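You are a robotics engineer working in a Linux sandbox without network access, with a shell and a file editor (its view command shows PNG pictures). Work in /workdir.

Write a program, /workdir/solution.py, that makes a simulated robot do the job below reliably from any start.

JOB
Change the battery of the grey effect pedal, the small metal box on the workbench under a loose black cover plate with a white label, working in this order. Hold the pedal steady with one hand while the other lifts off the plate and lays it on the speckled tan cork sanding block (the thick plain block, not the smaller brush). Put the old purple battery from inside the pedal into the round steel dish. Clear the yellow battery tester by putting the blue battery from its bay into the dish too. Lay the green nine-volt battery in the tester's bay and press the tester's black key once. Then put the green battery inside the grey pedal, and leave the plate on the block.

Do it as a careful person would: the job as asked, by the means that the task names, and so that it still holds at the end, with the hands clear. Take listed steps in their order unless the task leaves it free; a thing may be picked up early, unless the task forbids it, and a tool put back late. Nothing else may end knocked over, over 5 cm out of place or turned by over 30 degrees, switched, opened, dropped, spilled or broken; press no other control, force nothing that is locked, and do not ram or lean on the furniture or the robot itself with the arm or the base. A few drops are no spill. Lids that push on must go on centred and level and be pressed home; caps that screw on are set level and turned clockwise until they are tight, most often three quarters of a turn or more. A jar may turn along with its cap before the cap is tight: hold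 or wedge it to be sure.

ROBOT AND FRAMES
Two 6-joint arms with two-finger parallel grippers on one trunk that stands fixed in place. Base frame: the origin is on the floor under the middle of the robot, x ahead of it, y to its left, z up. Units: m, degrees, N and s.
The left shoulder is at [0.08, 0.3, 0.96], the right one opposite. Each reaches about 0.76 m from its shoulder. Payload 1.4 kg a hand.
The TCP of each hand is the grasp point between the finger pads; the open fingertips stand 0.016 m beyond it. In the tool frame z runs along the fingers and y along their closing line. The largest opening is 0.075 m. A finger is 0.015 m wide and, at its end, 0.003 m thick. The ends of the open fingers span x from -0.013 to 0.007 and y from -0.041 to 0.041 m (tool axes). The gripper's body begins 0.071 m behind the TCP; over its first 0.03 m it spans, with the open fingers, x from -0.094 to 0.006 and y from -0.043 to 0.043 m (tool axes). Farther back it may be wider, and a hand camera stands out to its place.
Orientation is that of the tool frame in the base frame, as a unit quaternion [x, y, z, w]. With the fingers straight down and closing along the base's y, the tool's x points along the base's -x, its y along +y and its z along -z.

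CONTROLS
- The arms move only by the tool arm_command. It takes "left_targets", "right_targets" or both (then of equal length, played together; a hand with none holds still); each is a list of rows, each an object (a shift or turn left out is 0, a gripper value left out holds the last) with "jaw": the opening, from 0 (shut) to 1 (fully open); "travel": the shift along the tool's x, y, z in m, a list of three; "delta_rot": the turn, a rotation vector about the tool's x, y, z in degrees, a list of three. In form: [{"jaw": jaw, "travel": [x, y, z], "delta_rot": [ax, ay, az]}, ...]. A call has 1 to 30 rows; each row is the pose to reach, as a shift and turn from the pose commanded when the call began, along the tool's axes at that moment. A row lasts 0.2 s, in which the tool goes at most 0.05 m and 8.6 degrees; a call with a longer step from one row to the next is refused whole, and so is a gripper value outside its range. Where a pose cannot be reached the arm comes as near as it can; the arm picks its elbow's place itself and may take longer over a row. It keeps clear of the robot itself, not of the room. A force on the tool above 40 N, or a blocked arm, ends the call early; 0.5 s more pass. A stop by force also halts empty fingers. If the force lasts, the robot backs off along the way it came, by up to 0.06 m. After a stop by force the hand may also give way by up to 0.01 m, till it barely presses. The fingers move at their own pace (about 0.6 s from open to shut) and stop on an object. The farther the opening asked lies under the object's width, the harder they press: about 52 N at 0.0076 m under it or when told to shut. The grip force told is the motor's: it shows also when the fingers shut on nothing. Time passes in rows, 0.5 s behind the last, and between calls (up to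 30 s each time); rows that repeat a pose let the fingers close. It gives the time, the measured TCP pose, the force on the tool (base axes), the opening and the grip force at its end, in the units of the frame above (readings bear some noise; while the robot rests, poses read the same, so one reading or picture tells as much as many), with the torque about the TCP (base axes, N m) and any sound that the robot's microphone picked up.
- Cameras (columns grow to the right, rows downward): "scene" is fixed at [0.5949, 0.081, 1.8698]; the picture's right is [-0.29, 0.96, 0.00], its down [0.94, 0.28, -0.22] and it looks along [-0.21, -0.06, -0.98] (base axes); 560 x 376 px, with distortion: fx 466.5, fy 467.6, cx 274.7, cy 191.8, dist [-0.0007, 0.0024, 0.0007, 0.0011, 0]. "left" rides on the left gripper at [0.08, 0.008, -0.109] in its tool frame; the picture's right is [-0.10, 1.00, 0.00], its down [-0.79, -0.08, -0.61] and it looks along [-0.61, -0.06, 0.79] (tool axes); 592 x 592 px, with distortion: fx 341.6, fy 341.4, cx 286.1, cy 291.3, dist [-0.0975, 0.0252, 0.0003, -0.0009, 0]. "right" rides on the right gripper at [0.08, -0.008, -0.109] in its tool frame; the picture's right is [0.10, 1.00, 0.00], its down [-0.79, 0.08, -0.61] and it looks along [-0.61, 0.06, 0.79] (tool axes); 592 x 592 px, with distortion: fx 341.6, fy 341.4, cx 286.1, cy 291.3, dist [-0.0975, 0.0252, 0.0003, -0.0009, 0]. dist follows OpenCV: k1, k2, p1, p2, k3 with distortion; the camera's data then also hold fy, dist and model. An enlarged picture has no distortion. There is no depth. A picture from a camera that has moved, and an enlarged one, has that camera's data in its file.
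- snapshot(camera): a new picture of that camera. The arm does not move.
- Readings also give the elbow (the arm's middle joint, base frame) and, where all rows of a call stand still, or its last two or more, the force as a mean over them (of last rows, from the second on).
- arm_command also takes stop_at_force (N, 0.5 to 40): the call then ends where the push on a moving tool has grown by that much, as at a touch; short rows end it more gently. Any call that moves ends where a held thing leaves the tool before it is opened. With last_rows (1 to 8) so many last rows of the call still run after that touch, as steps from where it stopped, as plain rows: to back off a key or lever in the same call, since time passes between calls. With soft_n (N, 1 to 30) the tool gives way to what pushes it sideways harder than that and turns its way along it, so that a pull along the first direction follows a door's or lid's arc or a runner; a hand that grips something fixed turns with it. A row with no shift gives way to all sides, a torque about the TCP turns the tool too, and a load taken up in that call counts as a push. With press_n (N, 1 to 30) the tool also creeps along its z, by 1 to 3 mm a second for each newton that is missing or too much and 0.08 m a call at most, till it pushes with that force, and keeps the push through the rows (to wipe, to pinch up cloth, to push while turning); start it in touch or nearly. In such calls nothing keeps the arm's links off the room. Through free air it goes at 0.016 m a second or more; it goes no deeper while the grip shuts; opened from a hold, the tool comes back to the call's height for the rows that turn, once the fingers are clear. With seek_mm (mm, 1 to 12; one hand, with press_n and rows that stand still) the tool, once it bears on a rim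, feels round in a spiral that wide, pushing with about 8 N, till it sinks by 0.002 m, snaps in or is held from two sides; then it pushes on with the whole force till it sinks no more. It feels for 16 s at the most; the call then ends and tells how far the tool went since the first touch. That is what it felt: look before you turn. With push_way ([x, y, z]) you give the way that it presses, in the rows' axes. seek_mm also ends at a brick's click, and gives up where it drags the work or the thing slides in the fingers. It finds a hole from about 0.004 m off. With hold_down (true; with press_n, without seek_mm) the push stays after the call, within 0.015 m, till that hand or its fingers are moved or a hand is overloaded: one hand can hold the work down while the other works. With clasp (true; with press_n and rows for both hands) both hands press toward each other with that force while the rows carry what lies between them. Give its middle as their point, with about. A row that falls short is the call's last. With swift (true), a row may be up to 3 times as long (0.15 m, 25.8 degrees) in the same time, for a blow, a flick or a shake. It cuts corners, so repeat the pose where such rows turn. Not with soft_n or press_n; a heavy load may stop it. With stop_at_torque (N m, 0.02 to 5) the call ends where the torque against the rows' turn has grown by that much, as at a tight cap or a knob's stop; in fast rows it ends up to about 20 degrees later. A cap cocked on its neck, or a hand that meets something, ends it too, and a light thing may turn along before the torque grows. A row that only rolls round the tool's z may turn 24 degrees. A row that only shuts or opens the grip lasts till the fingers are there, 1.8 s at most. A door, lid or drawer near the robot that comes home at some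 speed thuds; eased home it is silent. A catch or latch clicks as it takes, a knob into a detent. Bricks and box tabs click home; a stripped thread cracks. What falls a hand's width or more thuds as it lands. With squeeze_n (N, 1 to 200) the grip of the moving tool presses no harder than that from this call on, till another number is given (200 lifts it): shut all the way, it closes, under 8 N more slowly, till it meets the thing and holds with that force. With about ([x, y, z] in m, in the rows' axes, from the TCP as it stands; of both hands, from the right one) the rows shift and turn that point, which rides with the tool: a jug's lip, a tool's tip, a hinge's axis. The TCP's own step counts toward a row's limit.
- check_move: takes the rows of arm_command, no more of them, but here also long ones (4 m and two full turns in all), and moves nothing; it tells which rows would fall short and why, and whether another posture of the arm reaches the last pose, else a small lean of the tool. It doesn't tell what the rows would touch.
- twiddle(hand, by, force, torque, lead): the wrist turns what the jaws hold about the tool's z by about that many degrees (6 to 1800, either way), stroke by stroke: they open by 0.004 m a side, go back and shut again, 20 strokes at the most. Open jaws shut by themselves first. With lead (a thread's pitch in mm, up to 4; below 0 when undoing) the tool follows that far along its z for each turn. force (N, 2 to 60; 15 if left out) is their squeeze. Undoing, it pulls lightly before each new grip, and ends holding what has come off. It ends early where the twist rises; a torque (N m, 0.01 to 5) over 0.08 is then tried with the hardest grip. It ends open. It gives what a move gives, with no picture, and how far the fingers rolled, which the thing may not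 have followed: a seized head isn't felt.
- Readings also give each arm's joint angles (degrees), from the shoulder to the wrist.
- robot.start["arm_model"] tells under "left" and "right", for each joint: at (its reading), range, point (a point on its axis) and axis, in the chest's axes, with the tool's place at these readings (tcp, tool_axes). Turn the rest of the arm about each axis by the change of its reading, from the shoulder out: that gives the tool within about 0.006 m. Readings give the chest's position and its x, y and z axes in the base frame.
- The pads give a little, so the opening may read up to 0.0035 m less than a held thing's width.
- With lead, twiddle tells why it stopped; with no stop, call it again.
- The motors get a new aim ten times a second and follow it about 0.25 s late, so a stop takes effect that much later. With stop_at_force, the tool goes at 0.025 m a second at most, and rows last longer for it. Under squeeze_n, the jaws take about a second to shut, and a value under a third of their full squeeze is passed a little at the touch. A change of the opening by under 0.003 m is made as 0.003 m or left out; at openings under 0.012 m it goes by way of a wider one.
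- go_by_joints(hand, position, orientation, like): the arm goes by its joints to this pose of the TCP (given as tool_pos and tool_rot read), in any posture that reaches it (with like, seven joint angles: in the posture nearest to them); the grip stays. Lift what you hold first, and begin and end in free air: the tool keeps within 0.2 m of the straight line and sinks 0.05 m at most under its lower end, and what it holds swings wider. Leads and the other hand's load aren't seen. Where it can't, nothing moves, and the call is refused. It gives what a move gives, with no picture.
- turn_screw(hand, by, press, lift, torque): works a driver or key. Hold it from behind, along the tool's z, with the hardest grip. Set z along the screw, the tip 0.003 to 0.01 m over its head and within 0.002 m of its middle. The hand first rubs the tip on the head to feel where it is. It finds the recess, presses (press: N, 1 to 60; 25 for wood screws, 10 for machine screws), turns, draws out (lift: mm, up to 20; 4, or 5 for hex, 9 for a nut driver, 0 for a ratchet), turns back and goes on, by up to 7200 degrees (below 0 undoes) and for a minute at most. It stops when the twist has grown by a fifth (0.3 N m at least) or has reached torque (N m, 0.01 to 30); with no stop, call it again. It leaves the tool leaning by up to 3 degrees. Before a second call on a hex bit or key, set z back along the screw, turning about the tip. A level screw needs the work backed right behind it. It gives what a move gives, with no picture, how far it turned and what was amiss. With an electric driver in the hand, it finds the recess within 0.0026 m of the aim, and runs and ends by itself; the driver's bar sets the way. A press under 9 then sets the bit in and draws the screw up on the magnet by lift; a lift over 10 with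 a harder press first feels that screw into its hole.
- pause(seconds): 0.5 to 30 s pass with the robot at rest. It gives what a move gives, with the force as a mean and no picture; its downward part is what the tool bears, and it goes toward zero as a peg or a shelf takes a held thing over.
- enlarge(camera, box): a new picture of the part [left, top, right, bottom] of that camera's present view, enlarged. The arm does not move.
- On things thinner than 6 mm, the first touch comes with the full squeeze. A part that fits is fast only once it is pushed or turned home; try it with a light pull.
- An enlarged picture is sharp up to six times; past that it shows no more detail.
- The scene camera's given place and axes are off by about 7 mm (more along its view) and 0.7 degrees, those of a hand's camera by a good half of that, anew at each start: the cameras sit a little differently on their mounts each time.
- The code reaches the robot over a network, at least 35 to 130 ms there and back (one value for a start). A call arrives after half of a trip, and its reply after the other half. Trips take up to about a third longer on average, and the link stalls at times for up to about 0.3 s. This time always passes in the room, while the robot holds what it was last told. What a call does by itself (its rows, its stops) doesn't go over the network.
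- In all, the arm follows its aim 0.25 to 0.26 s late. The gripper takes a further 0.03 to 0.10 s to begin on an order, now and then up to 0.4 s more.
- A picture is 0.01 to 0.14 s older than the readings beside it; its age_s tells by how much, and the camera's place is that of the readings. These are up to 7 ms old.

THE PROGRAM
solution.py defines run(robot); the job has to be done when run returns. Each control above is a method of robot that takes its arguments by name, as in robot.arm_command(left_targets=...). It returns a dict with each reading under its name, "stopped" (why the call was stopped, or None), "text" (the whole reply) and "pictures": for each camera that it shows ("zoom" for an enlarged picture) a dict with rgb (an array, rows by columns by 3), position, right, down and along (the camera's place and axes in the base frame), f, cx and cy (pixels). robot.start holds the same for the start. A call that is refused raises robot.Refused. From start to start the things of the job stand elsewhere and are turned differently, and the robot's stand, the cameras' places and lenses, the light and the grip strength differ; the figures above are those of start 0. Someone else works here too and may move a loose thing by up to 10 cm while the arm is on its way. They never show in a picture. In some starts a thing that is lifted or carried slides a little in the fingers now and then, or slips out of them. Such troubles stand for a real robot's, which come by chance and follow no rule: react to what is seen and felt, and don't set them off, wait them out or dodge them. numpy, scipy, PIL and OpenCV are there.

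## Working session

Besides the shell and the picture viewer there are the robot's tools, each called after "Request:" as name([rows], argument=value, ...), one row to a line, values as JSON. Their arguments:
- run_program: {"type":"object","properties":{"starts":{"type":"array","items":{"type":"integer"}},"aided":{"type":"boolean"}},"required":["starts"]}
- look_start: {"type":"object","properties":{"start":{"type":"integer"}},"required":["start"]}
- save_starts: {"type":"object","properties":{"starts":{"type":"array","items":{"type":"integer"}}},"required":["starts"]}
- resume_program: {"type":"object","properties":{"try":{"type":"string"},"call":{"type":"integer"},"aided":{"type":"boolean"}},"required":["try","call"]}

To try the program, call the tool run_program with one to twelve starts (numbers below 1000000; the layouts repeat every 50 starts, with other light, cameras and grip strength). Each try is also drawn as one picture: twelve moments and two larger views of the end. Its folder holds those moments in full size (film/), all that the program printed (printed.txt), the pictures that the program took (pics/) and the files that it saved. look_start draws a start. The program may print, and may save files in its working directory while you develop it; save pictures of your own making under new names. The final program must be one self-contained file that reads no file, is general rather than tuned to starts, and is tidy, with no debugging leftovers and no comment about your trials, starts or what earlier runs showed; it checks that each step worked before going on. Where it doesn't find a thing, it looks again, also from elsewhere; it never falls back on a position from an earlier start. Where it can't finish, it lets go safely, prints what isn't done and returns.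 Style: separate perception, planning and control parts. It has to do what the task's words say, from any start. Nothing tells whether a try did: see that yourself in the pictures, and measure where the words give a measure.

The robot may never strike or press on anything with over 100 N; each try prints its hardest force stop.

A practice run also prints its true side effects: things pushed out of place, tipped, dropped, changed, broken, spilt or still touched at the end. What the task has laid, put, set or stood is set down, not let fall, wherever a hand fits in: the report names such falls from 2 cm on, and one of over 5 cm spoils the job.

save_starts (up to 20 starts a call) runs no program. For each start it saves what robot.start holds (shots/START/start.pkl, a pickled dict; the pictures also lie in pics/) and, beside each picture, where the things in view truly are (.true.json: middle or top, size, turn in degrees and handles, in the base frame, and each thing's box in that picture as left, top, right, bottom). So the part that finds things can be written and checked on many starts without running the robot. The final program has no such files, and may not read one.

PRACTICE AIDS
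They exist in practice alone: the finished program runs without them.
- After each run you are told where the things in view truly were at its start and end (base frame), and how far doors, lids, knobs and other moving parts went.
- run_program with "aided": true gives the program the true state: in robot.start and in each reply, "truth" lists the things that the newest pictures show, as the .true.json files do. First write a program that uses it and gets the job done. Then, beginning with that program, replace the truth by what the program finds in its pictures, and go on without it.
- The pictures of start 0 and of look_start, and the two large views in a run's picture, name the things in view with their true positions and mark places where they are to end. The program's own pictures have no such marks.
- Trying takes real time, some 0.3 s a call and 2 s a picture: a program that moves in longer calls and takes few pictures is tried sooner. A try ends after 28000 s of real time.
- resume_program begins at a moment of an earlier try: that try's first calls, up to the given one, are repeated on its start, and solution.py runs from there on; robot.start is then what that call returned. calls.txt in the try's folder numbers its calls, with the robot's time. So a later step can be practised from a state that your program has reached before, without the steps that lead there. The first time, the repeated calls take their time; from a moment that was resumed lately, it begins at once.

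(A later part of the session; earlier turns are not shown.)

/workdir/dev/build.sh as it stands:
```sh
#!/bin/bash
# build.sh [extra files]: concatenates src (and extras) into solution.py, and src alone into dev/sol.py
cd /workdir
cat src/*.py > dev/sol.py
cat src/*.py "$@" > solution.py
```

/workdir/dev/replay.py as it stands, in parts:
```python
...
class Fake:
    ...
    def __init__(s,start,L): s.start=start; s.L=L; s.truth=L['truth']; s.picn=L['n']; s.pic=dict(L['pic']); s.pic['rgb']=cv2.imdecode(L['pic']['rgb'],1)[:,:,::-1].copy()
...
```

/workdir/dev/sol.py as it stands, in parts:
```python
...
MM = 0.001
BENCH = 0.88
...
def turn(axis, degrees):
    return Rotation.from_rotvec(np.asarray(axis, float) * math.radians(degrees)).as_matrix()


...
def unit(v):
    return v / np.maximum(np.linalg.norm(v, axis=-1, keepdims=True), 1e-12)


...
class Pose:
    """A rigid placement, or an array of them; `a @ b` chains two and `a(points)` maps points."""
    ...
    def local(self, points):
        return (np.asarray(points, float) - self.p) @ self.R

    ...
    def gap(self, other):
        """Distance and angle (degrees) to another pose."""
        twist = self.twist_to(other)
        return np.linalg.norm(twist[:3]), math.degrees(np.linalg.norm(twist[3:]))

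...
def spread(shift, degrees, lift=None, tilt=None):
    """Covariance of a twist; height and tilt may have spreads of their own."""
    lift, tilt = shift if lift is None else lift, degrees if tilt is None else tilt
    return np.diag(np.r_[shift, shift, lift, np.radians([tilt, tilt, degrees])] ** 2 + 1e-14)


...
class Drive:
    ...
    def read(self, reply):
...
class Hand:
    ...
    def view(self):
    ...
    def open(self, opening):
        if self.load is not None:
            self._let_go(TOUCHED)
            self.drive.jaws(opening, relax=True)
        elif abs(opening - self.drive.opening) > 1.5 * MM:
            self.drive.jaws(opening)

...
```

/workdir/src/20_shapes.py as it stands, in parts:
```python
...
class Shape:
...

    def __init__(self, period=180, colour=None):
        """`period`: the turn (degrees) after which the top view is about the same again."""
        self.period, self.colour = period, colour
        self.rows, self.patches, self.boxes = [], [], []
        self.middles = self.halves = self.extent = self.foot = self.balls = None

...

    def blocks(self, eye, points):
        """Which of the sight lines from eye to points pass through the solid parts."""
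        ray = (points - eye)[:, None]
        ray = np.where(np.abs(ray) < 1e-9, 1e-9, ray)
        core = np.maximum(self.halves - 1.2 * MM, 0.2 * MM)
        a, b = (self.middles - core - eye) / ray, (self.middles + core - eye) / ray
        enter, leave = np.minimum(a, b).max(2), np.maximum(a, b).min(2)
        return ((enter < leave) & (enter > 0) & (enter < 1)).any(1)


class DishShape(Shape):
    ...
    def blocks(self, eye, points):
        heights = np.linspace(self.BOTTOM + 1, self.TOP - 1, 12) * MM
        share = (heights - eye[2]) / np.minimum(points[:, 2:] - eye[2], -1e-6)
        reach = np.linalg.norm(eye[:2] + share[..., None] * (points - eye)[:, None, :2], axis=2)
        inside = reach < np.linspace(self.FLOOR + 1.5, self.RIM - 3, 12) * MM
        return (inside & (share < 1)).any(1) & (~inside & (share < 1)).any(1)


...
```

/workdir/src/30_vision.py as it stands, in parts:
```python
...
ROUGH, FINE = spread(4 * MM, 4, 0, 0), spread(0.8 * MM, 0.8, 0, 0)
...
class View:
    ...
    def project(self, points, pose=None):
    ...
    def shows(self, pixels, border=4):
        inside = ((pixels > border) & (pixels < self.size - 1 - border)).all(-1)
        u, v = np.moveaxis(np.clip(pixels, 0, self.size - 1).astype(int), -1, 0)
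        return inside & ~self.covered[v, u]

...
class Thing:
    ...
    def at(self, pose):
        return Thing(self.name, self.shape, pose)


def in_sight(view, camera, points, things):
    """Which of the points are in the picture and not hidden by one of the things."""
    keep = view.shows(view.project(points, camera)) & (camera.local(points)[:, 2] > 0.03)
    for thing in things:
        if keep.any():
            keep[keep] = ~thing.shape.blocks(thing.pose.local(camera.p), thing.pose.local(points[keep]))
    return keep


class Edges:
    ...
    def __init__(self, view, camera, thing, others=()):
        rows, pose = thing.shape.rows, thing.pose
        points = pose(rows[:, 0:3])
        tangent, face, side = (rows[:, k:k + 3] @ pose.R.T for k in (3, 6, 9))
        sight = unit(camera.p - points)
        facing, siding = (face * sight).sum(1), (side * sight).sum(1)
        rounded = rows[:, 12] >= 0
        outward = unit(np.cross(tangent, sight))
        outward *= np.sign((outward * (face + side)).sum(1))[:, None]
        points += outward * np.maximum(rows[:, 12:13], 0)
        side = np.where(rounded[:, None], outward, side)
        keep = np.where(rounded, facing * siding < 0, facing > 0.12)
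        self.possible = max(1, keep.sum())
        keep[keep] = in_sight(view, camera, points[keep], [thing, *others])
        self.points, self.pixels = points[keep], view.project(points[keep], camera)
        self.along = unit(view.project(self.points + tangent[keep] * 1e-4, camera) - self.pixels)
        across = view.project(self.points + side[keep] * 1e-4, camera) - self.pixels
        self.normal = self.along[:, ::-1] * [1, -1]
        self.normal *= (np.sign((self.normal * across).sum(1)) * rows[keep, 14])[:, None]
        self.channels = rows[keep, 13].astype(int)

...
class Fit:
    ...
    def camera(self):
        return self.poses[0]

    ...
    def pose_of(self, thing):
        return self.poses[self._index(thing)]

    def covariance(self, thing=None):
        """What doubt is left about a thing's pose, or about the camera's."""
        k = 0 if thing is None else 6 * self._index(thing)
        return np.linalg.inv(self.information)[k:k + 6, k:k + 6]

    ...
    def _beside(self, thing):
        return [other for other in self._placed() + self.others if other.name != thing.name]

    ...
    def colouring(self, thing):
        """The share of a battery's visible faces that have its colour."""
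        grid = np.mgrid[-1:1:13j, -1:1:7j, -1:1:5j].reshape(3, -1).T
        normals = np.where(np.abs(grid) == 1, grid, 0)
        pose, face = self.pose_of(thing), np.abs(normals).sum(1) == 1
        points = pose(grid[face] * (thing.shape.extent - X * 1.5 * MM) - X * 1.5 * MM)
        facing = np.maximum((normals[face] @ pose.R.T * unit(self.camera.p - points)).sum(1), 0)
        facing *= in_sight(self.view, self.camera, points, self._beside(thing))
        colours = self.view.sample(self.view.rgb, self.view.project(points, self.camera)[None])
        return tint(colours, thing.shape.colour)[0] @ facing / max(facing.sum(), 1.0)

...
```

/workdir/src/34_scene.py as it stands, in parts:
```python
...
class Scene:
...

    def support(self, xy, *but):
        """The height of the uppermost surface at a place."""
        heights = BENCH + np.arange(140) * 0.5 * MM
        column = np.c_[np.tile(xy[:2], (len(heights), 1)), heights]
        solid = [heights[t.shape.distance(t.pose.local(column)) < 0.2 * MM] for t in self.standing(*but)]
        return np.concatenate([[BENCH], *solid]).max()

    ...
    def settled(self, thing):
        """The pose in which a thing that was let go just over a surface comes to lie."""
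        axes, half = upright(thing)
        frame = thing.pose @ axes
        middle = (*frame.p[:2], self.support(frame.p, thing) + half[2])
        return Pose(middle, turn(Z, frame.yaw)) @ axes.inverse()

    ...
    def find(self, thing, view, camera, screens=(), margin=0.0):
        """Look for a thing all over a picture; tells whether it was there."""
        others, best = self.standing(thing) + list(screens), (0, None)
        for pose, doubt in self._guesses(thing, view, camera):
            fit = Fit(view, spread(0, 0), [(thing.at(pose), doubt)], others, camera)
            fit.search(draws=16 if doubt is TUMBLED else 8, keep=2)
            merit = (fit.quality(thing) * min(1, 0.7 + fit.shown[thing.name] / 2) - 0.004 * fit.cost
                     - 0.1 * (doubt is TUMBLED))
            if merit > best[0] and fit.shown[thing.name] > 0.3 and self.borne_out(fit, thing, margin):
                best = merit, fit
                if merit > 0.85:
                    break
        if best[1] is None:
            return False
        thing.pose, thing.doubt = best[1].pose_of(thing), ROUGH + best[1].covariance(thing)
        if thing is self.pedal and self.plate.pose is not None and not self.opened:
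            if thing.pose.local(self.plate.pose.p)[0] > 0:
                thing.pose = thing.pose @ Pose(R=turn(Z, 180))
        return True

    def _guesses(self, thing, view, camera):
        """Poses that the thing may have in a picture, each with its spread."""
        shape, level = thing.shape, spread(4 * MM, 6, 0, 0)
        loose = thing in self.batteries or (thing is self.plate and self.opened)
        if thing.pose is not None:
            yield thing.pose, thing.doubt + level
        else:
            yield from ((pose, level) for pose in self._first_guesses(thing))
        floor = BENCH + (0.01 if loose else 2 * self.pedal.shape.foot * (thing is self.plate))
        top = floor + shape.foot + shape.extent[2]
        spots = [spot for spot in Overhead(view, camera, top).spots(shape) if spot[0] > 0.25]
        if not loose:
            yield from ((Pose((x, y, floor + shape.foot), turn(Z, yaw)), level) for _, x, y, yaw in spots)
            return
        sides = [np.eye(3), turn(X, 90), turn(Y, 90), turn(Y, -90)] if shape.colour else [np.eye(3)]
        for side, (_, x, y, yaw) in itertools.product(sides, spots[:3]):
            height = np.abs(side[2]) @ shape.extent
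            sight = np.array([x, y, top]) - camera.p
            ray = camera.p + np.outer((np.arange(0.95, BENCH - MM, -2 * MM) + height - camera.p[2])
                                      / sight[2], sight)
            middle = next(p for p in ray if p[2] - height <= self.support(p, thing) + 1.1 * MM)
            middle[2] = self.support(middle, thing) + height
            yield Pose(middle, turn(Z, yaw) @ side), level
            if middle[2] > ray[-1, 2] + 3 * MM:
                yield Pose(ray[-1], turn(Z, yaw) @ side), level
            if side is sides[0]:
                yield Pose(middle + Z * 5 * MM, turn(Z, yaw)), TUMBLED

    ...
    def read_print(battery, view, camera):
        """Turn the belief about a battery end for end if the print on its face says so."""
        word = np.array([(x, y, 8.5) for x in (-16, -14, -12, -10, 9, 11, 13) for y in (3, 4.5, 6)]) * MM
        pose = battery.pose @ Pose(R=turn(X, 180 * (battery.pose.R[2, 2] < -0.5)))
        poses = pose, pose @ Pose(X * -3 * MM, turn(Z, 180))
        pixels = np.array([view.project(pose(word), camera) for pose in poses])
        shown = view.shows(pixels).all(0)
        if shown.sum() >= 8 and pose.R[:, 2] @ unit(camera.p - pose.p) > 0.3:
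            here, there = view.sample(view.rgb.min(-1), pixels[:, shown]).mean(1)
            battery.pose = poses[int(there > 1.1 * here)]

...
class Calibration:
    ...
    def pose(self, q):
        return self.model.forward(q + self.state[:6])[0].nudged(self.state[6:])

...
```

View /workdir/view/a.png

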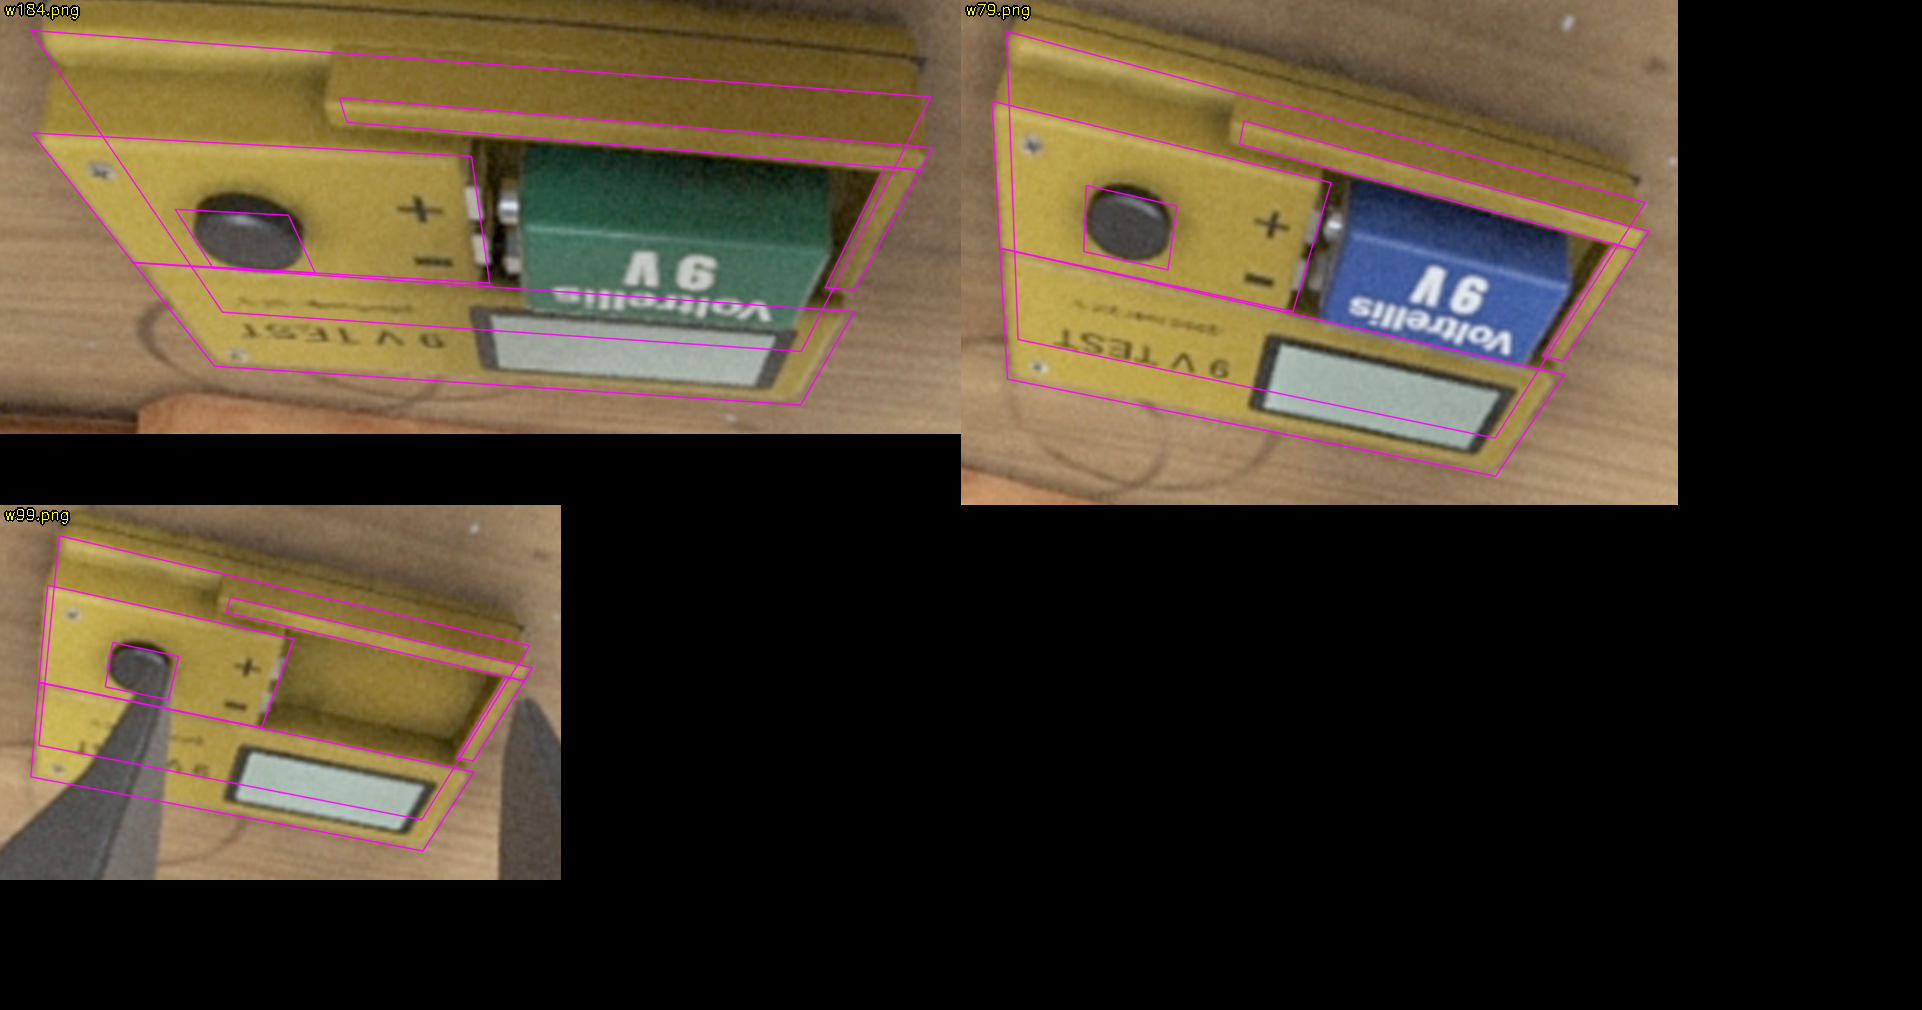

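```bash
cd /workdir && python3 - <<'E'
import re
def sub(f,a,b,n=1):
    s=open(f).read(); assert s.count(a)>=1,(f,a); assert n!=1 or s.count(a)==1,(f,a,s.count(a)); open(f,'w').write(s.replace(a,b))
f='src/20_shapes.py'
sub(f,'''    def blocks(self, eye, points):
        """Which of the sight lines from eye to points pass through the solid parts."""''','''    def blocks(self, eye, points, swell):
        """Which of the sight lines from eye to points pass through the solid parts, swollen."""''')
sub(f,"core = np.maximum(self.halves - 1.2 * MM, 0.2 * MM)","core = np.maximum(self.halves + swell, 0.2 * MM)")
sub(f,'''    def blocks(self, eye, points):
        heights''','''    def blocks(self, eye, points, swell):
        heights''')
sub(f,'''    def __init__(self, period=180, colour=None):
        """`period`: the turn (degrees) after which the top view is about the same again."""
        self.period, self.colour = period, colour
''','''    def __init__(self, period=180, colour=None):
        """`period`: the turn (degrees) after which the top view is about the same again."""
        self.period, self.colour = period, colour
        self.twins = [Pose()] + [Pose(X * -3 * MM * bool(colour), turn(Z, 180))] * (period == 180)
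''')
f='src/30_vision.py'
sub(f,'''def in_sight(view, camera, points, things):
    """Which of the points are in the picture and not hidden by one of the things."""
    keep = view.shows(view.project(points, camera)) & (camera.local(points)[:, 2] > 0.03)
    for thing in things:
        if keep.any():
            keep[keep] = ~thing.shape.blocks(thing.pose.local(camera.p), thing.pose.local(points[keep]))
    return keep
''','''def in_sight(view, camera, points, owner, others):
    """Which of the points on a thing are in the picture, hidden neither by it nor by others."""
    keep = view.shows(view.project(points, camera)) & (camera.local(points)[:, 2] > 0.03)
    ends = points + unit(camera.p - points) * 2.5 * MM
    for thing in (owner, *others):
        if keep.any():
            keep[keep] = ~thing.shape.blocks(thing.pose.local(camera.p), thing.pose.local(ends[keep]),
                                             -1.2 * MM if thing is owner else 0.5 * MM)
    return keep
''')
sub(f,"in_sight(view, camera, points[keep], [thing, *others])","in_sight(view, camera, points[keep], thing, others)")
sub(f,"in_sight(self.view, self.camera, points, self._beside(thing))","in_sight(self.view, self.camera, points, thing.at(pose), self._beside(thing))")
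f='src/34_scene.py'
sub(f,'''        thing.pose, thing.doubt = best[1].pose_of(thing), ROUGH + best[1].covariance(thing)
        if thing is self.pedal and self.plate.pose is not None and not self.opened:
            if thing.pose.local(self.plate.pose.p)[0] > 0:
                thing.pose = thing.pose @ Pose(R=turn(Z, 180))
        return True
''','''        self._adopt(thing, best[1].pose_of(thing), best[1].covariance(thing))
        return True

    def _adopt(self, thing, pose, doubt):
        """Believe a pose, the way round that is likeliest, and level if it is nearly so."""
        twins = [pose @ twin for twin in thing.shape.twins]
        if thing.pose is not None:
            twins.sort(key=lambda twin: twin.gap(thing.pose)[1])
        elif thing is self.pedal and self.plate.pose is not None:
            twins.sort(key=lambda twin: twin.local(self.plate.pose.p)[0])
        thing.pose, thing.doubt = twins[0], ROUGH + doubt
        if self.loose(thing) and np.less(thing.pose.gap(self.settled(thing)), (5 * MM, 8)).all():
            thing.pose, thing.doubt = self.settled(thing), ROUGH
''')
sub(f,'''    def support(self''','''    def loose(self, thing):
        """Whether a thing may lie on others, in any attitude."""
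        return thing in self.batteries or (thing is self.plate and self.opened)

    def support(self''')
sub(f,'''        shape, level = thing.shape, spread(4 * MM, 6, 0, 0)
        loose = thing in self.batteries or (thing is self.plate and self.opened)
''','''        shape, level, loose = thing.shape, spread(4 * MM, 6, 0, 0), self.loose(thing)
''')
sub(f,"            if middle[2] > ray[-1, 2] + 3 * MM:\n","            if middle[2] > ray[-1, 2] + 3 * MM and self.support(ray[-1], thing) == BENCH:\n")
sub(f,'''        poses = pose, pose @ Pose(X * -3 * MM, turn(Z, 180))
''','''        poses = [pose @ twin for twin in battery.shape.twins]
''')
E
dev/build.sh dev/dbg.py; python3 dev/replay.py 012 | cut -c1-220 | head -70
```

```text
  survey #5 5.1s pla 0.21/206 e[-0.3 -7.5  0.5]-0 | ped 0.95/139 e[ 0.4 -8.8  0. ]1 | tes 0.19/236 e[ 2.8 -8.5  0. ]1 | blo 0.97/104 e[-0.9 -7.3 -0. ]-1 | dis 0.94/180 e[ 0.1 -6.1  0. ] | blu 0.98/39 e[ 0.8 -6.6  5.7]-18
  look #8 left 1.0s corr [-0.4 -6.7 -1.1  2.3  0.5 -1.9] pla 0.78/199 e[-0.5 -7.6  0.5]-0 | ped 0.94/147 e[-0.6 -7.7  0. ]0 | blo 0.89/102 e[-1.1 -7.5  0. ]0 | dis 0.81/147 e[-0.7 -7.7 -0. ] | gre 0.82/43 e[ 0.5 -6.7  0.
  look #12 right 1.3s corr [-1.2 -5.4  2.9  2.  -1.1 -0.2] pla 0.92/172 e[-0.6 -7.7  0.5]-0 | ped 0.96/112 e[-0.4 -7.3  0. ]0 | tes 0.87/196 e[ 0.  -6.2  0. ]-0 | blo 0.87/87 e[-1.3 -8.  -0. ]-0 | blu? 0.28/18 e[ -1.9 -1
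  look #14 right 1.0s corr [-1.3  0.2 -2.6 -0.3  0.  -0. ] pla 0.88/206 e[-0.9 -7.5  0.5]-0 | ped 0.92/130 e[ 0.1 -7.4  0. ]0 | tes 0.82/137 e[ 0.2 -6.6  0. ]0 | blo 0.85/76 e[-0.9 -8.3 -0. ]-0 | dis 0.89/155 e[-0.9 -7.6
  look #17 right 0.4s corr [-1.9  0.6  1.  -0.1  0.1  0.2] pla 0.82/132 e[-1.1 -8.3  0.5]-1 | ped 0.89/126 e[-0.2 -6.1  0. ]0 | tes 0.84/46 e[ 0.8 -5.8  0. ]0 | dis 0.75/143 e[-0.6 -9.2 -0. ]
  look #19 right 0.4s corr [ 1.  -0.7 -0.2 -0.  -0.  -0.1] pla 0.83/128 e[-1.4 -8.5  0.5]-1 | ped 0.87/124 e[-0.2 -5.4  0. ]0 | tes 0.83/49 e[ 0.9 -4.7  0. ]0 | dis 0.66/136 e[ -1.5 -10.1  -0. ]
  look #23 left 1.5s corr [ 0.   1.5 -1.4  0.1  0.1  0.3] pla 0.74/206 e[-0.5 -8.4  0.5]0 | ped 0.91/102 e[-0.1 -8.7  0. ]1 | tes 0.87/138 e[ 0.3 -5.9  0. ]0 | blo 0.97/35 e[-0.9 -8.5 -0. ]-0 | dis 0.92/114 e[-0.9 -7.6 -
  look #25 left 1.5s corr [0.7 1.4 1.9 0.1 0.4 0.1] pla 0.83/206 e[-0.6 -7.7  0.5]0 | ped 0.83/134 e[ 0.4 -8.1  0. ]1 | tes 0.76/164 e[-0.5 -5.7  0. ]0 | blo 0.88/103 e[-1.  -7.9  0. ]-0 | dis 0.71/114 e[-1.7 -8.7 -0. ] 
  look #27 left 1.6s corr [ 0.3  0.2 -0.2 -0.1  0.1 -0. ] pla 0.85/206 e[-0.8 -7.7  0.5]0 | ped 0.88/134 e[ 0.4 -8.   0. ]1 | tes 0.76/146 e[-0.7 -5.4  0. ]-0 | blo 0.88/101 e[-1.  -7.9  0. ]0 | dis 0.71/110 e[-2.  -8.9 
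  look #31 left 1.3s corr [ 0.2 -0.  -0.9  0.   0.1  0. ] pla* 0.88/195 e[-0.  -7.4  0.1]0 | ped 0.96/40 e[ 0.4 -7.8  0. ]0 | tes 0.78/152 e[-0.8 -4.9  0. ]0 | blo 0.87/104 e[-0.9 -8.1  0. ]0 | dis 0.71/112 e[-2.4 -9.6 -
     grip [-45.3   0.2  37.2]  yaw 0 pitch 29 roll 0 load tilt [-0.6  0.5]
  look #33 left 0.5s corr [-0.8 -2.1  0.  -0.   0.  -0.6] pla* 0.90/195 e[ 0.7 -8.3 -0.4]-0 | ped 0.92/138 e[ 0.9 -7.8  0. ]1 | tes 0.66/34 e[-1.2 -5.2  0. ]-0 | blo 0.64/56 e[-0.7 -8.4  0. ]-0 | dis 0.83/91 e[-2.5 -8.3 
     grip [-45.2   0.2  37.3]  yaw 20 pitch 31 roll -2 load tilt [ 0.9 -2.4]
  look #35 left 1.3s corr [ 0.4  0.2  0.6 -0.  -0.2 -0.1] pla* 0.87/195 e[ 0.1 -8.4  0.1]-1 | ped 0.91/125 e[ 0.3 -7.9  0. ]1 | blo? 0.55/50 e[-0.5 -8.2  0. ]-0 | dis 0.86/143 e[-3.  -8.5 -0. ]
     grip [-45.1   0.2  37.3]  yaw 21 pitch 29 roll -0 load tilt [-0.6 -0.2]
  look #40 left 1.1s corr [-2.1 -1.4  0.9 -0.3 -0.7  0.9] pla 0.96/206 e[-0.5 -8.5  0.5]0 | ped 0.93/204 e[ 0.3 -8.5  0. ]1 | dis 0.85/147 e[-1.5 -7.3 -0. ] | gre 0.86/43 e[ 0.8 -8.5  0.5]1
  survey #45 2.3s pla 0.73/206 e[-0.5 -8.4  0.5]0 | ped 0.93/250 e[ 0.2 -8.5  0. ]1 | tes 0.81/198 e[-0.7 -5.1  0. ]-0 | dis 0.99/180 e[-1.5 -7.4 -0. ] | pur 0.91/50 e[-0.1 -8.   0.5]-0 | blu 0.86/43 e[-0.7 -6.6  0.5]-17
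  look #47 left 1.3s corr [ 0.7  1.4 -2.3  0.1  0.2  0.2] ped 0.93/222 e[-0.1 -8.3  0. ]1 | tes 0.87/236 e[-0.2 -5.3  0. ]-0 | dis 0.97/91 e[-1.5 -7.7 -0. ] | pur 0.79/50 e[ 0.8 -9.2  0.5]0 | blu? 0.40/14 e[ -1.9 -11.1 -
  look #50 left 0.4s corr [-0.3  0.6 -0.7 -0.3  0.2 -0.3] ped 0.74/250 e[ 0.3 -7.6  0. ]1 | tes 0.90/171 e[ 0.2 -5.7  0. ]0 | pur 0.96/14 e[-0.1 -9.5  0.5]0
  look #52 left 0.9s corr [ 0.5  1.1 -0.2 -0.   0.1  0.1] ped 0.76/236 e[-0.4 -8.3  0. ]1 | tes 0.65/59 e[-0.2 -5.9  0. ]1 | dis 0.99/23 e[-1.  -7.6 -0. ] | pur? 0.00/0 e[-0.1 -9.5  0.5]0
  look #54 left 0.7s corr [ 0.2  0.6 -0.4 -0.   0.1  0. ] ped 0.58/136 e[-0.6 -8.4  0. ]1 | dis 0.97/25 e[-1.  -7.8 -0. ] | pur? 0.00/0 e[-0.1 -9.5  0.5]0
  look #59 left 0.8s corr [-0.4  0.3  0.7  0.  -0.1 -0. ] ped 0.75/192 e[-0.8 -8.3  0. ]1 | tes 0.80/38 e[-0.1 -5.9  0. ]1 | dis 0.99/26 e[-0.8 -8.  -0. ] | pur? 0.00/0 e[-0.1 -9.5  0.5]0
  look #63 left 0.7s corr [-0.1  0.1 -0.5 -0.  -0.   0. ] ped 0.70/179 e[-0.9 -8.2  0. ]1 | dis 0.99/25 e[-0.7 -8.  -0. ] | pur? 0.00/0 e[-0.1 -9.5  0.5]0
  look #67 left 0.4s corr [-0.8  0.3  0.9 -0.1 -0.1 -0. ] ped 0.81/224 e[-0.5 -8.1  0. ]1 | tes 0.95/138 e[-0.5 -8.4  0. ]1 | pur* 0.91/20 e[-1.6 -9.1  0.5]0
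     grip [ 6.7 -0.1 15.5]  yaw -90 pitch 50 roll 1 load tilt [0.6 0.5]
  look #69 left 0.5s corr [-0.6 -0.4  1.3  0.2  0.1 -0. ] pla 0.68/22 e[ 0.4 -8.3  0.4]0 | ped 0.74/170 e[-0.9 -8.3  0. ]1 | dis 0.74/161 e[-1.2 -7.7 -0. ] | pur* 0.93/47 e[-1.  -8.8  0.8]1
     grip [ 6.5 -0.  15.3]  yaw -60 pitch 50 roll 1 load tilt [0.1 0.6]
  look #71 left 0.4s corr [-0.1 -0.1  0.3  0.2 -0.1  0. ] pla 0.71/24 e[ 0.8 -8.2  0.3]0 | ped 0.81/121 e[-0.9 -8.6  0. ]0 | dis 0.74/160 e[-1.7 -7.6 -0. ] | pur* 0.90/20 e[-1.6 -8.4  0.5]1
     grip [ 6.6  0.  15.4]  yaw -60 pitch 50 roll 1 load tilt [-0.5  0.4]
  look #76 left 0.3s corr [-0.5  0.1  0.4  0.  -0.1  0.1] ped 0.93/16 e[-1.  -8.6  0. ]0 | dis 0.88/173 e[-1.5 -7.7 -0. ] | pur 0.78/50 e[-1.4 -7.7 -0.1]2
  look #79 right 0.7s corr [ 1.7 -2.9  0.8  0.1  0.3  0.2] ped 0.87/151 e[-0.9 -8.9  0. ]-0 | tes 0.90/220 e[-0.4 -8.4  0. ]0 | blu 0.64/23 e[  5.2  -3.6 -13.5]-180 | gre 0.99/23 e[-0.4 -7.9  0.5]0
  look #82 right 0.6s corr [-1.1  1.8  0.3 -0.1  0.   0. ] ped 0.92/107 e[-0.7 -8.4  0. ]-0 | tes 0.90/220 e[-0.7 -8.3  0. ]-0 | dis? 0.34/42 e[-1.6 -7.7 -0. ] | blu 0.88/42 e[-0.1 -8.   2.4]4
  look #84 right 0.5s corr [-0.4 -0.1 -0.1 -0.   0.  -0. ] ped 0.93/94 e[-0.6 -8.2  0. ]-0 | tes 0.88/208 e[-0.7 -8.3  0. ]-0 | dis? 0.39/26 e[-1.6 -7.7 -0. ] | blu 0.87/40 e[ 0.1 -8.2  2.5]4
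  look #86 right 0.5s corr [ 0.1 -0.7  0.1 -0.   0.1 -0. ] ped 0.92/93 e[-0.8 -8.1  0. ]0 | tes 0.88/213 e[-0.7 -8.1  0. ]-0 | dis? 0.32/21 e[-1.6 -7.7 -0. ] | blu 0.86/46 e[ 0.1 -8.1  2.7]4
  look #90 right 0.5s corr [ 0.6  0.2 -0.1 -0.1 -0.1 -0.2] ped 0.91/94 e[-1.1 -7.1  0. ]0 | tes 0.90/92 e[-0.6 -6.8  0. ]-0 | dis? 0.40/19 e[-1.6 -7.7 -0. ] | blu* 0.96/42 e[ 1.1 -6.2 -0.2]1
     grip [ 9.6 -1.5 23. ] SLID yaw 3 pitch 28 roll 3 load tilt [-1.4  0.4]
  look #92 right 0.5s corr [ 0.4 -0.6 -0.7  0.5  0.1  0.3] ped 0.87/142 e[-1.1 -6.9  0. ]1 | tes 0.87/233 e[-0.6 -7.8  0. ]-0 | blu* 0.95/40 e[ 1.4 -6.6 -0.3]1 | gre 0.94/50 e[-0.5 -6.7  0.5]-0
     grip [ 9.5 -1.5 22.3]  yaw 60 pitch 34 roll -3 load tilt [4.  4.7]
  look #94 right 0.5s corr [ 0.7 -0.  -0.   0.1 -0.2 -0.5] pla 0.75/82 e[-0.4 -8.5  0.3]0 | ped 0.83/123 e[-1.3 -7.4  0. ]1 | tes 0.85/211 e[-1.  -7.6  0. ]-0 | blu* 0.97/41 e[ 1.6 -5.4 -1.2]2 | gre 0.93/29 e[ 0.5 -6.   
     grip [ 9.4 -1.5 22.5]  yaw 59 pitch 29 roll 1 load tilt [ 0.8 -0.1]
  look #99 right 0.5s corr [-0.  -0.5 -0.2 -0.  -0.1  0.1] ped 0.85/228 e[-0.4 -7.2  0. ]0 | tes 0.88/198 e[-0.8 -7.1  0. ]-1 | blu 0.99/50 e[ 0.8 -7.6  0.5]1 | gre 0.94/50 e[-0.3 -6.4  0.5]-0
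  look #103 left 1.4s corr [ 1.6  0.9 -3.6  0.2  0.4 -0.2] tes 0.77/236 e[-2.1 -6.7  0. ]0 | blu 0.96/50 e[ 1.6 -9.6  0.5]0 | gre 0.98/21 e[ 0.6 -7.   0.5]-0
  survey #105 1.6s pla 0.74/206 e[-0.5 -8.5  0.2]0 | ped 0.92/250 e[-0.4 -7.3  0. ]0 | tes 0.81/198 e[-2.1 -6.7  0. ]0 | dis 0.99/180 e[-1.6 -7.7 -0. ] | pur 0.97/40 e[-1.4 -7.7 -0.1]1 | blu 0.97/46 e[-3.1 -6.5  2.8]-180
  look #107 right 0.5s corr [ 0.8  0.1 -0.4 -0.  -0.2  0. ] ped 0.82/220 e[-0.5 -7.6  0. ]0 | tes 0.85/165 e[-1.7 -6.8  0. ]-0 | blu 0.98/39 e[-3.  -6.5  2.8]-180 | gre 0.90/50 e[ 0.  -6.7  0.5]-0
  look #110 left 0.3s corr [-0.5 -0.3 -0.1 -0.1  0.   0. ] tes 0.80/220 e[-2.4 -7.   0. ]0 | blu 0.99/50 e[-0.2 -8.2  2.9]0 | gre 0.94/16 e[ 0.7 -6.4  0.5]0
  look #112 left 0.3s corr [-0.5 -0.8  0.1 -0.1 -0.2  0. ] tes 0.66/218 e[-2.5 -6.6 -0. ]1 | blu 0.98/50 e[-0.2 -8.   2.8]0 | gre 0.87/17 e[ 1.6 -6.2  0.5]0
  look #116 left 0.3s corr [ 0.3 -0.2 -0.3 -0.   0.1 -0. ] tes 0.76/220 e[-2.2 -6.4  0. ]1 | blu* 0.96/18 e[-0.5 -7.7  2.6]0 | gre 0.94/17 e[ 1.9 -6.1  0.5]0
     grip [ 3.   0.1 11.3]  yaw -33 pitch 44 roll -1 load tilt [-1.1 -0.9]
  look #118 left 0.6s corr [ 2.   0.6  3.5 -0.1 -0.3  0.4] pla 0.84/62 e[-0.4 -7.9  0.2]1 | ped 0.81/233 e[-0.8 -8.   0. ]1 | dis 0.81/161 e[-1.8 -7.6 -0. ] | pur 0.73/50 e[-1.1 -7.9  0. ]1 | blu* 0.94/18 e[-2.4 -7.2  0.
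     grip [ 2.8 -0.1 11.1]  yaw -59 pitch 46 roll 1 load tilt [1.1 1.7]
  look #120 left 0.5s corr [ 0.4  1.1 -0.9 -0.   0.1 -0. ] pla 0.84/65 e[-0.4 -7.8  0.1]1 | ped 0.76/223 e[-1.1 -8.7 -0. ]1 | dis 0.75/155 e[-2.  -7.8 -0. ] | pur 0.71/49 e[-1.2 -8.3  0.1]1 | blu* 0.92/18 e[-2.7 -6.9  0.
     grip [ 3.  -0.1 11.2]  yaw -60 pitch 45 roll 0 load tilt [-0.5  0.4]
  look #125 left 0.8s corr [-0.3 -0.5  1.5  0.  -0.1 -0.3] pla 0.96/28 e[-1.2 -8.6  0.1]0 | ped 0.95/113 e[-0.9 -8.7  0. ]1 | dis 0.85/178 e[-1.6 -7.4 -0. ] | pur 0.82/50 e[-1.1 -7.7  0.1]1 | blu 0.78/50 e[-0.7 -7.5  0. 
  look #128 right 0.8s corr [-0.4  1.8 -0.1 -0.4  0.1 -0. ] pla 0.89/174 e[-1.1 -9.1  0.2]0 | ped 0.92/184 e[-0.6 -7.8 -0. ]1 | tes 0.87/201 e[-0.6 -6.5  0. ]0 | gre 0.95/50 e[ 0.4 -6.9  0.5]0
  look #131 right 0.9s corr [-1.2  0.9  0.4 -0.2  0.   0.1] pla 0.83/128 e[-0.8 -9.4  0.3]0 | ped 0.91/166 e[-0.3 -8.  -0. ]0 | tes 0.88/138 e[-0.7 -6.4  0. ]0 | blu? 0.30/17 e[-0.8 -7.5  0.1]1 | gre 0.96/50 e[ 0.5 -6.9 
  look #133 right 0.5s corr [-0.  -0.2  0.4  0.2 -0.   0.2] pla 0.86/77 e[-0.2 -8.9  0.3]0 | ped 0.83/80 e[-0.1 -7.4 -0. ]0 | tes 0.86/78 e[-1.  -6.4  0. ]-0 | dis 0.60/71 e[-2.2 -8.3 -0. ] | gre 0.96/50 e[ 0.6 -7.1  0.5
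  look #137 right 0.5s corr [ 0.2 -0.5 -0.4 -0.   0.1  0. ] pla 0.87/76 e[ 0.2 -8.9  0.4]0 | ped 0.77/98 e[-0.  -6.7  0. ]1 | tes 0.81/123 e[-1.2 -6.2  0. ]0 | dis 0.64/87 e[-2.5 -8.9 -0. ] | gre* 0.96/34 e[ 1.2 -7.3 -0.
     grip [ 0.9 -0.  14.3]  yaw 14 pitch 14 roll 0 load tilt [0.5 1.1]
  look #139 right 0.4s corr [ 0.7  0.6  0.   0.3 -0.2 -0. ] ped 0.80/208 e[-0.2 -6.8  0. ]1 | tes 0.92/87 e[-1.1 -6.2  0. ]-0 | gre* 0.89/34 e[ 4.  -5.5 -2.7]1
     grip [ 0.4  0.  14.8]  yaw 30 pitch 21 roll -2 load tilt [-2.  -4.6]
  look #141 right 0.3s corr [ 0.8  0.4 -0.1 -0.1 -0.  -0. ] ped 0.76/130 e[-0.4 -6.9  0. ]0 | tes 0.80/107 e[-1.3 -6.3  0. ]0 | gre* 0.94/34 e[ 4.2 -3.6 -2.4]-0
     grip [ 0.6 -0.  14.4]  yaw 30 pitch 15 roll -0 load tilt [0.  0.2]
  look #146 right 0.3s corr [ 0.1 -0.6  0.3 -0.1  0.3 -0.3] ped 0.94/56 e[-0.9 -6.7  0. ]0 | tes 0.85/207 e[-0.7 -6.4  0. ]-0 | gre 0.95/39 e[ 0.9 -4.4  0.4]-0
  look #149 right 0.3s corr [-3.5 -0.5  0.3  0.5  0.3  0.1] ped 0.99/63 e[-0.8 -6.6  0. ]1 | tes 0.86/204 e[ 0.4 -5.6  0. ]0 | gre 0.99/42 e[ 0.2 -5.6  0.4]0
  look #151 right 0.2s corr [ 0.1 -0.   1.3 -0.2  0.1 -0. ] tes 0.85/106 e[ 0.2 -5.4  0. ]0 | gre 0.95/42 e[ 0.3 -5.7  0.4]-0
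  look #155 right 0.2s corr [-0.1 -0.1  0.2 -0.1  0.1 -0. ] tes 0.82/103 e[ 0.3 -5.4  0. ]0 | gre* 0.99/24 e[ 0.3 -6.2 -0.3]1
     grip [-8.3  0.  16.3]  yaw 120 pitch -30 roll 0 load tilt [-1.  -0.5]
  look #158 right 0.4s corr [ 2.3 -1.   0.4 -1.   0.2  0.2] ped 0.92/75 e[-0.8 -6.4 -0. ]1 | tes 0.96/80 e[-0.1 -5.5  0. ]0 | gre* 0.99/20 e[ 0.5 -6.1  0. ]0
     grip [-8.1 -0.1 15.9]  yaw -88 pitch -29 roll 11 load tilt [ 1.2 10.8]
  look #160 right 0.3s corr [-0.4  0.2 -1.5 -0.1 -0.  -0. ] ped 0.97/33 e[-0.7 -6.2  0. ]1 | tes 0.97/107 e[ 0.1 -5.6  0. ]0 | gre* 0.98/24 e[-0.2 -6.2 -0.9]1
```

```bash
cd /workdir && sed -i 's/- 0.1 \* (doubt is TUMBLED))/- 0.15 * (doubt is TUMBLED))/; s/(5 \* MM, 8)).all()/(8 * MM, 8)).all()/' src/34_scene.py && dev/build.sh dev/dbg.py && python3 dev/replay.py 012 5 184 | cut -c1-300
```

```text
  survey #5 7.3s pla 0.21/206 e[-0.3 -7.5  0.5]-0 | ped 0.95/139 e[ 0.4 -8.8  0. ]1 | tes 0.19/236 e[ 2.8 -8.5  0. ]1 | blo 0.97/104 e[-0.9 -7.3 -0. ]-1 | dis 0.94/180 e[ 0.1 -6.1  0. ] | blu 0.93/46 e[-5.3 -5.4  5. ]179 | gre 0.95/40 e[-1.5 -9.1  0.5]0
  look #184 right 0.4s corr [-1.   0.5  0.4 -0.4  0.2 -0.2] ped 0.88/87 e[-0.3 -5.7  0. ]0 | tes 0.84/186 e[ 1.7 -5.7  0. ]0 | gre 0.77/36 e[ 2.7 -6.   0.1]0
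```

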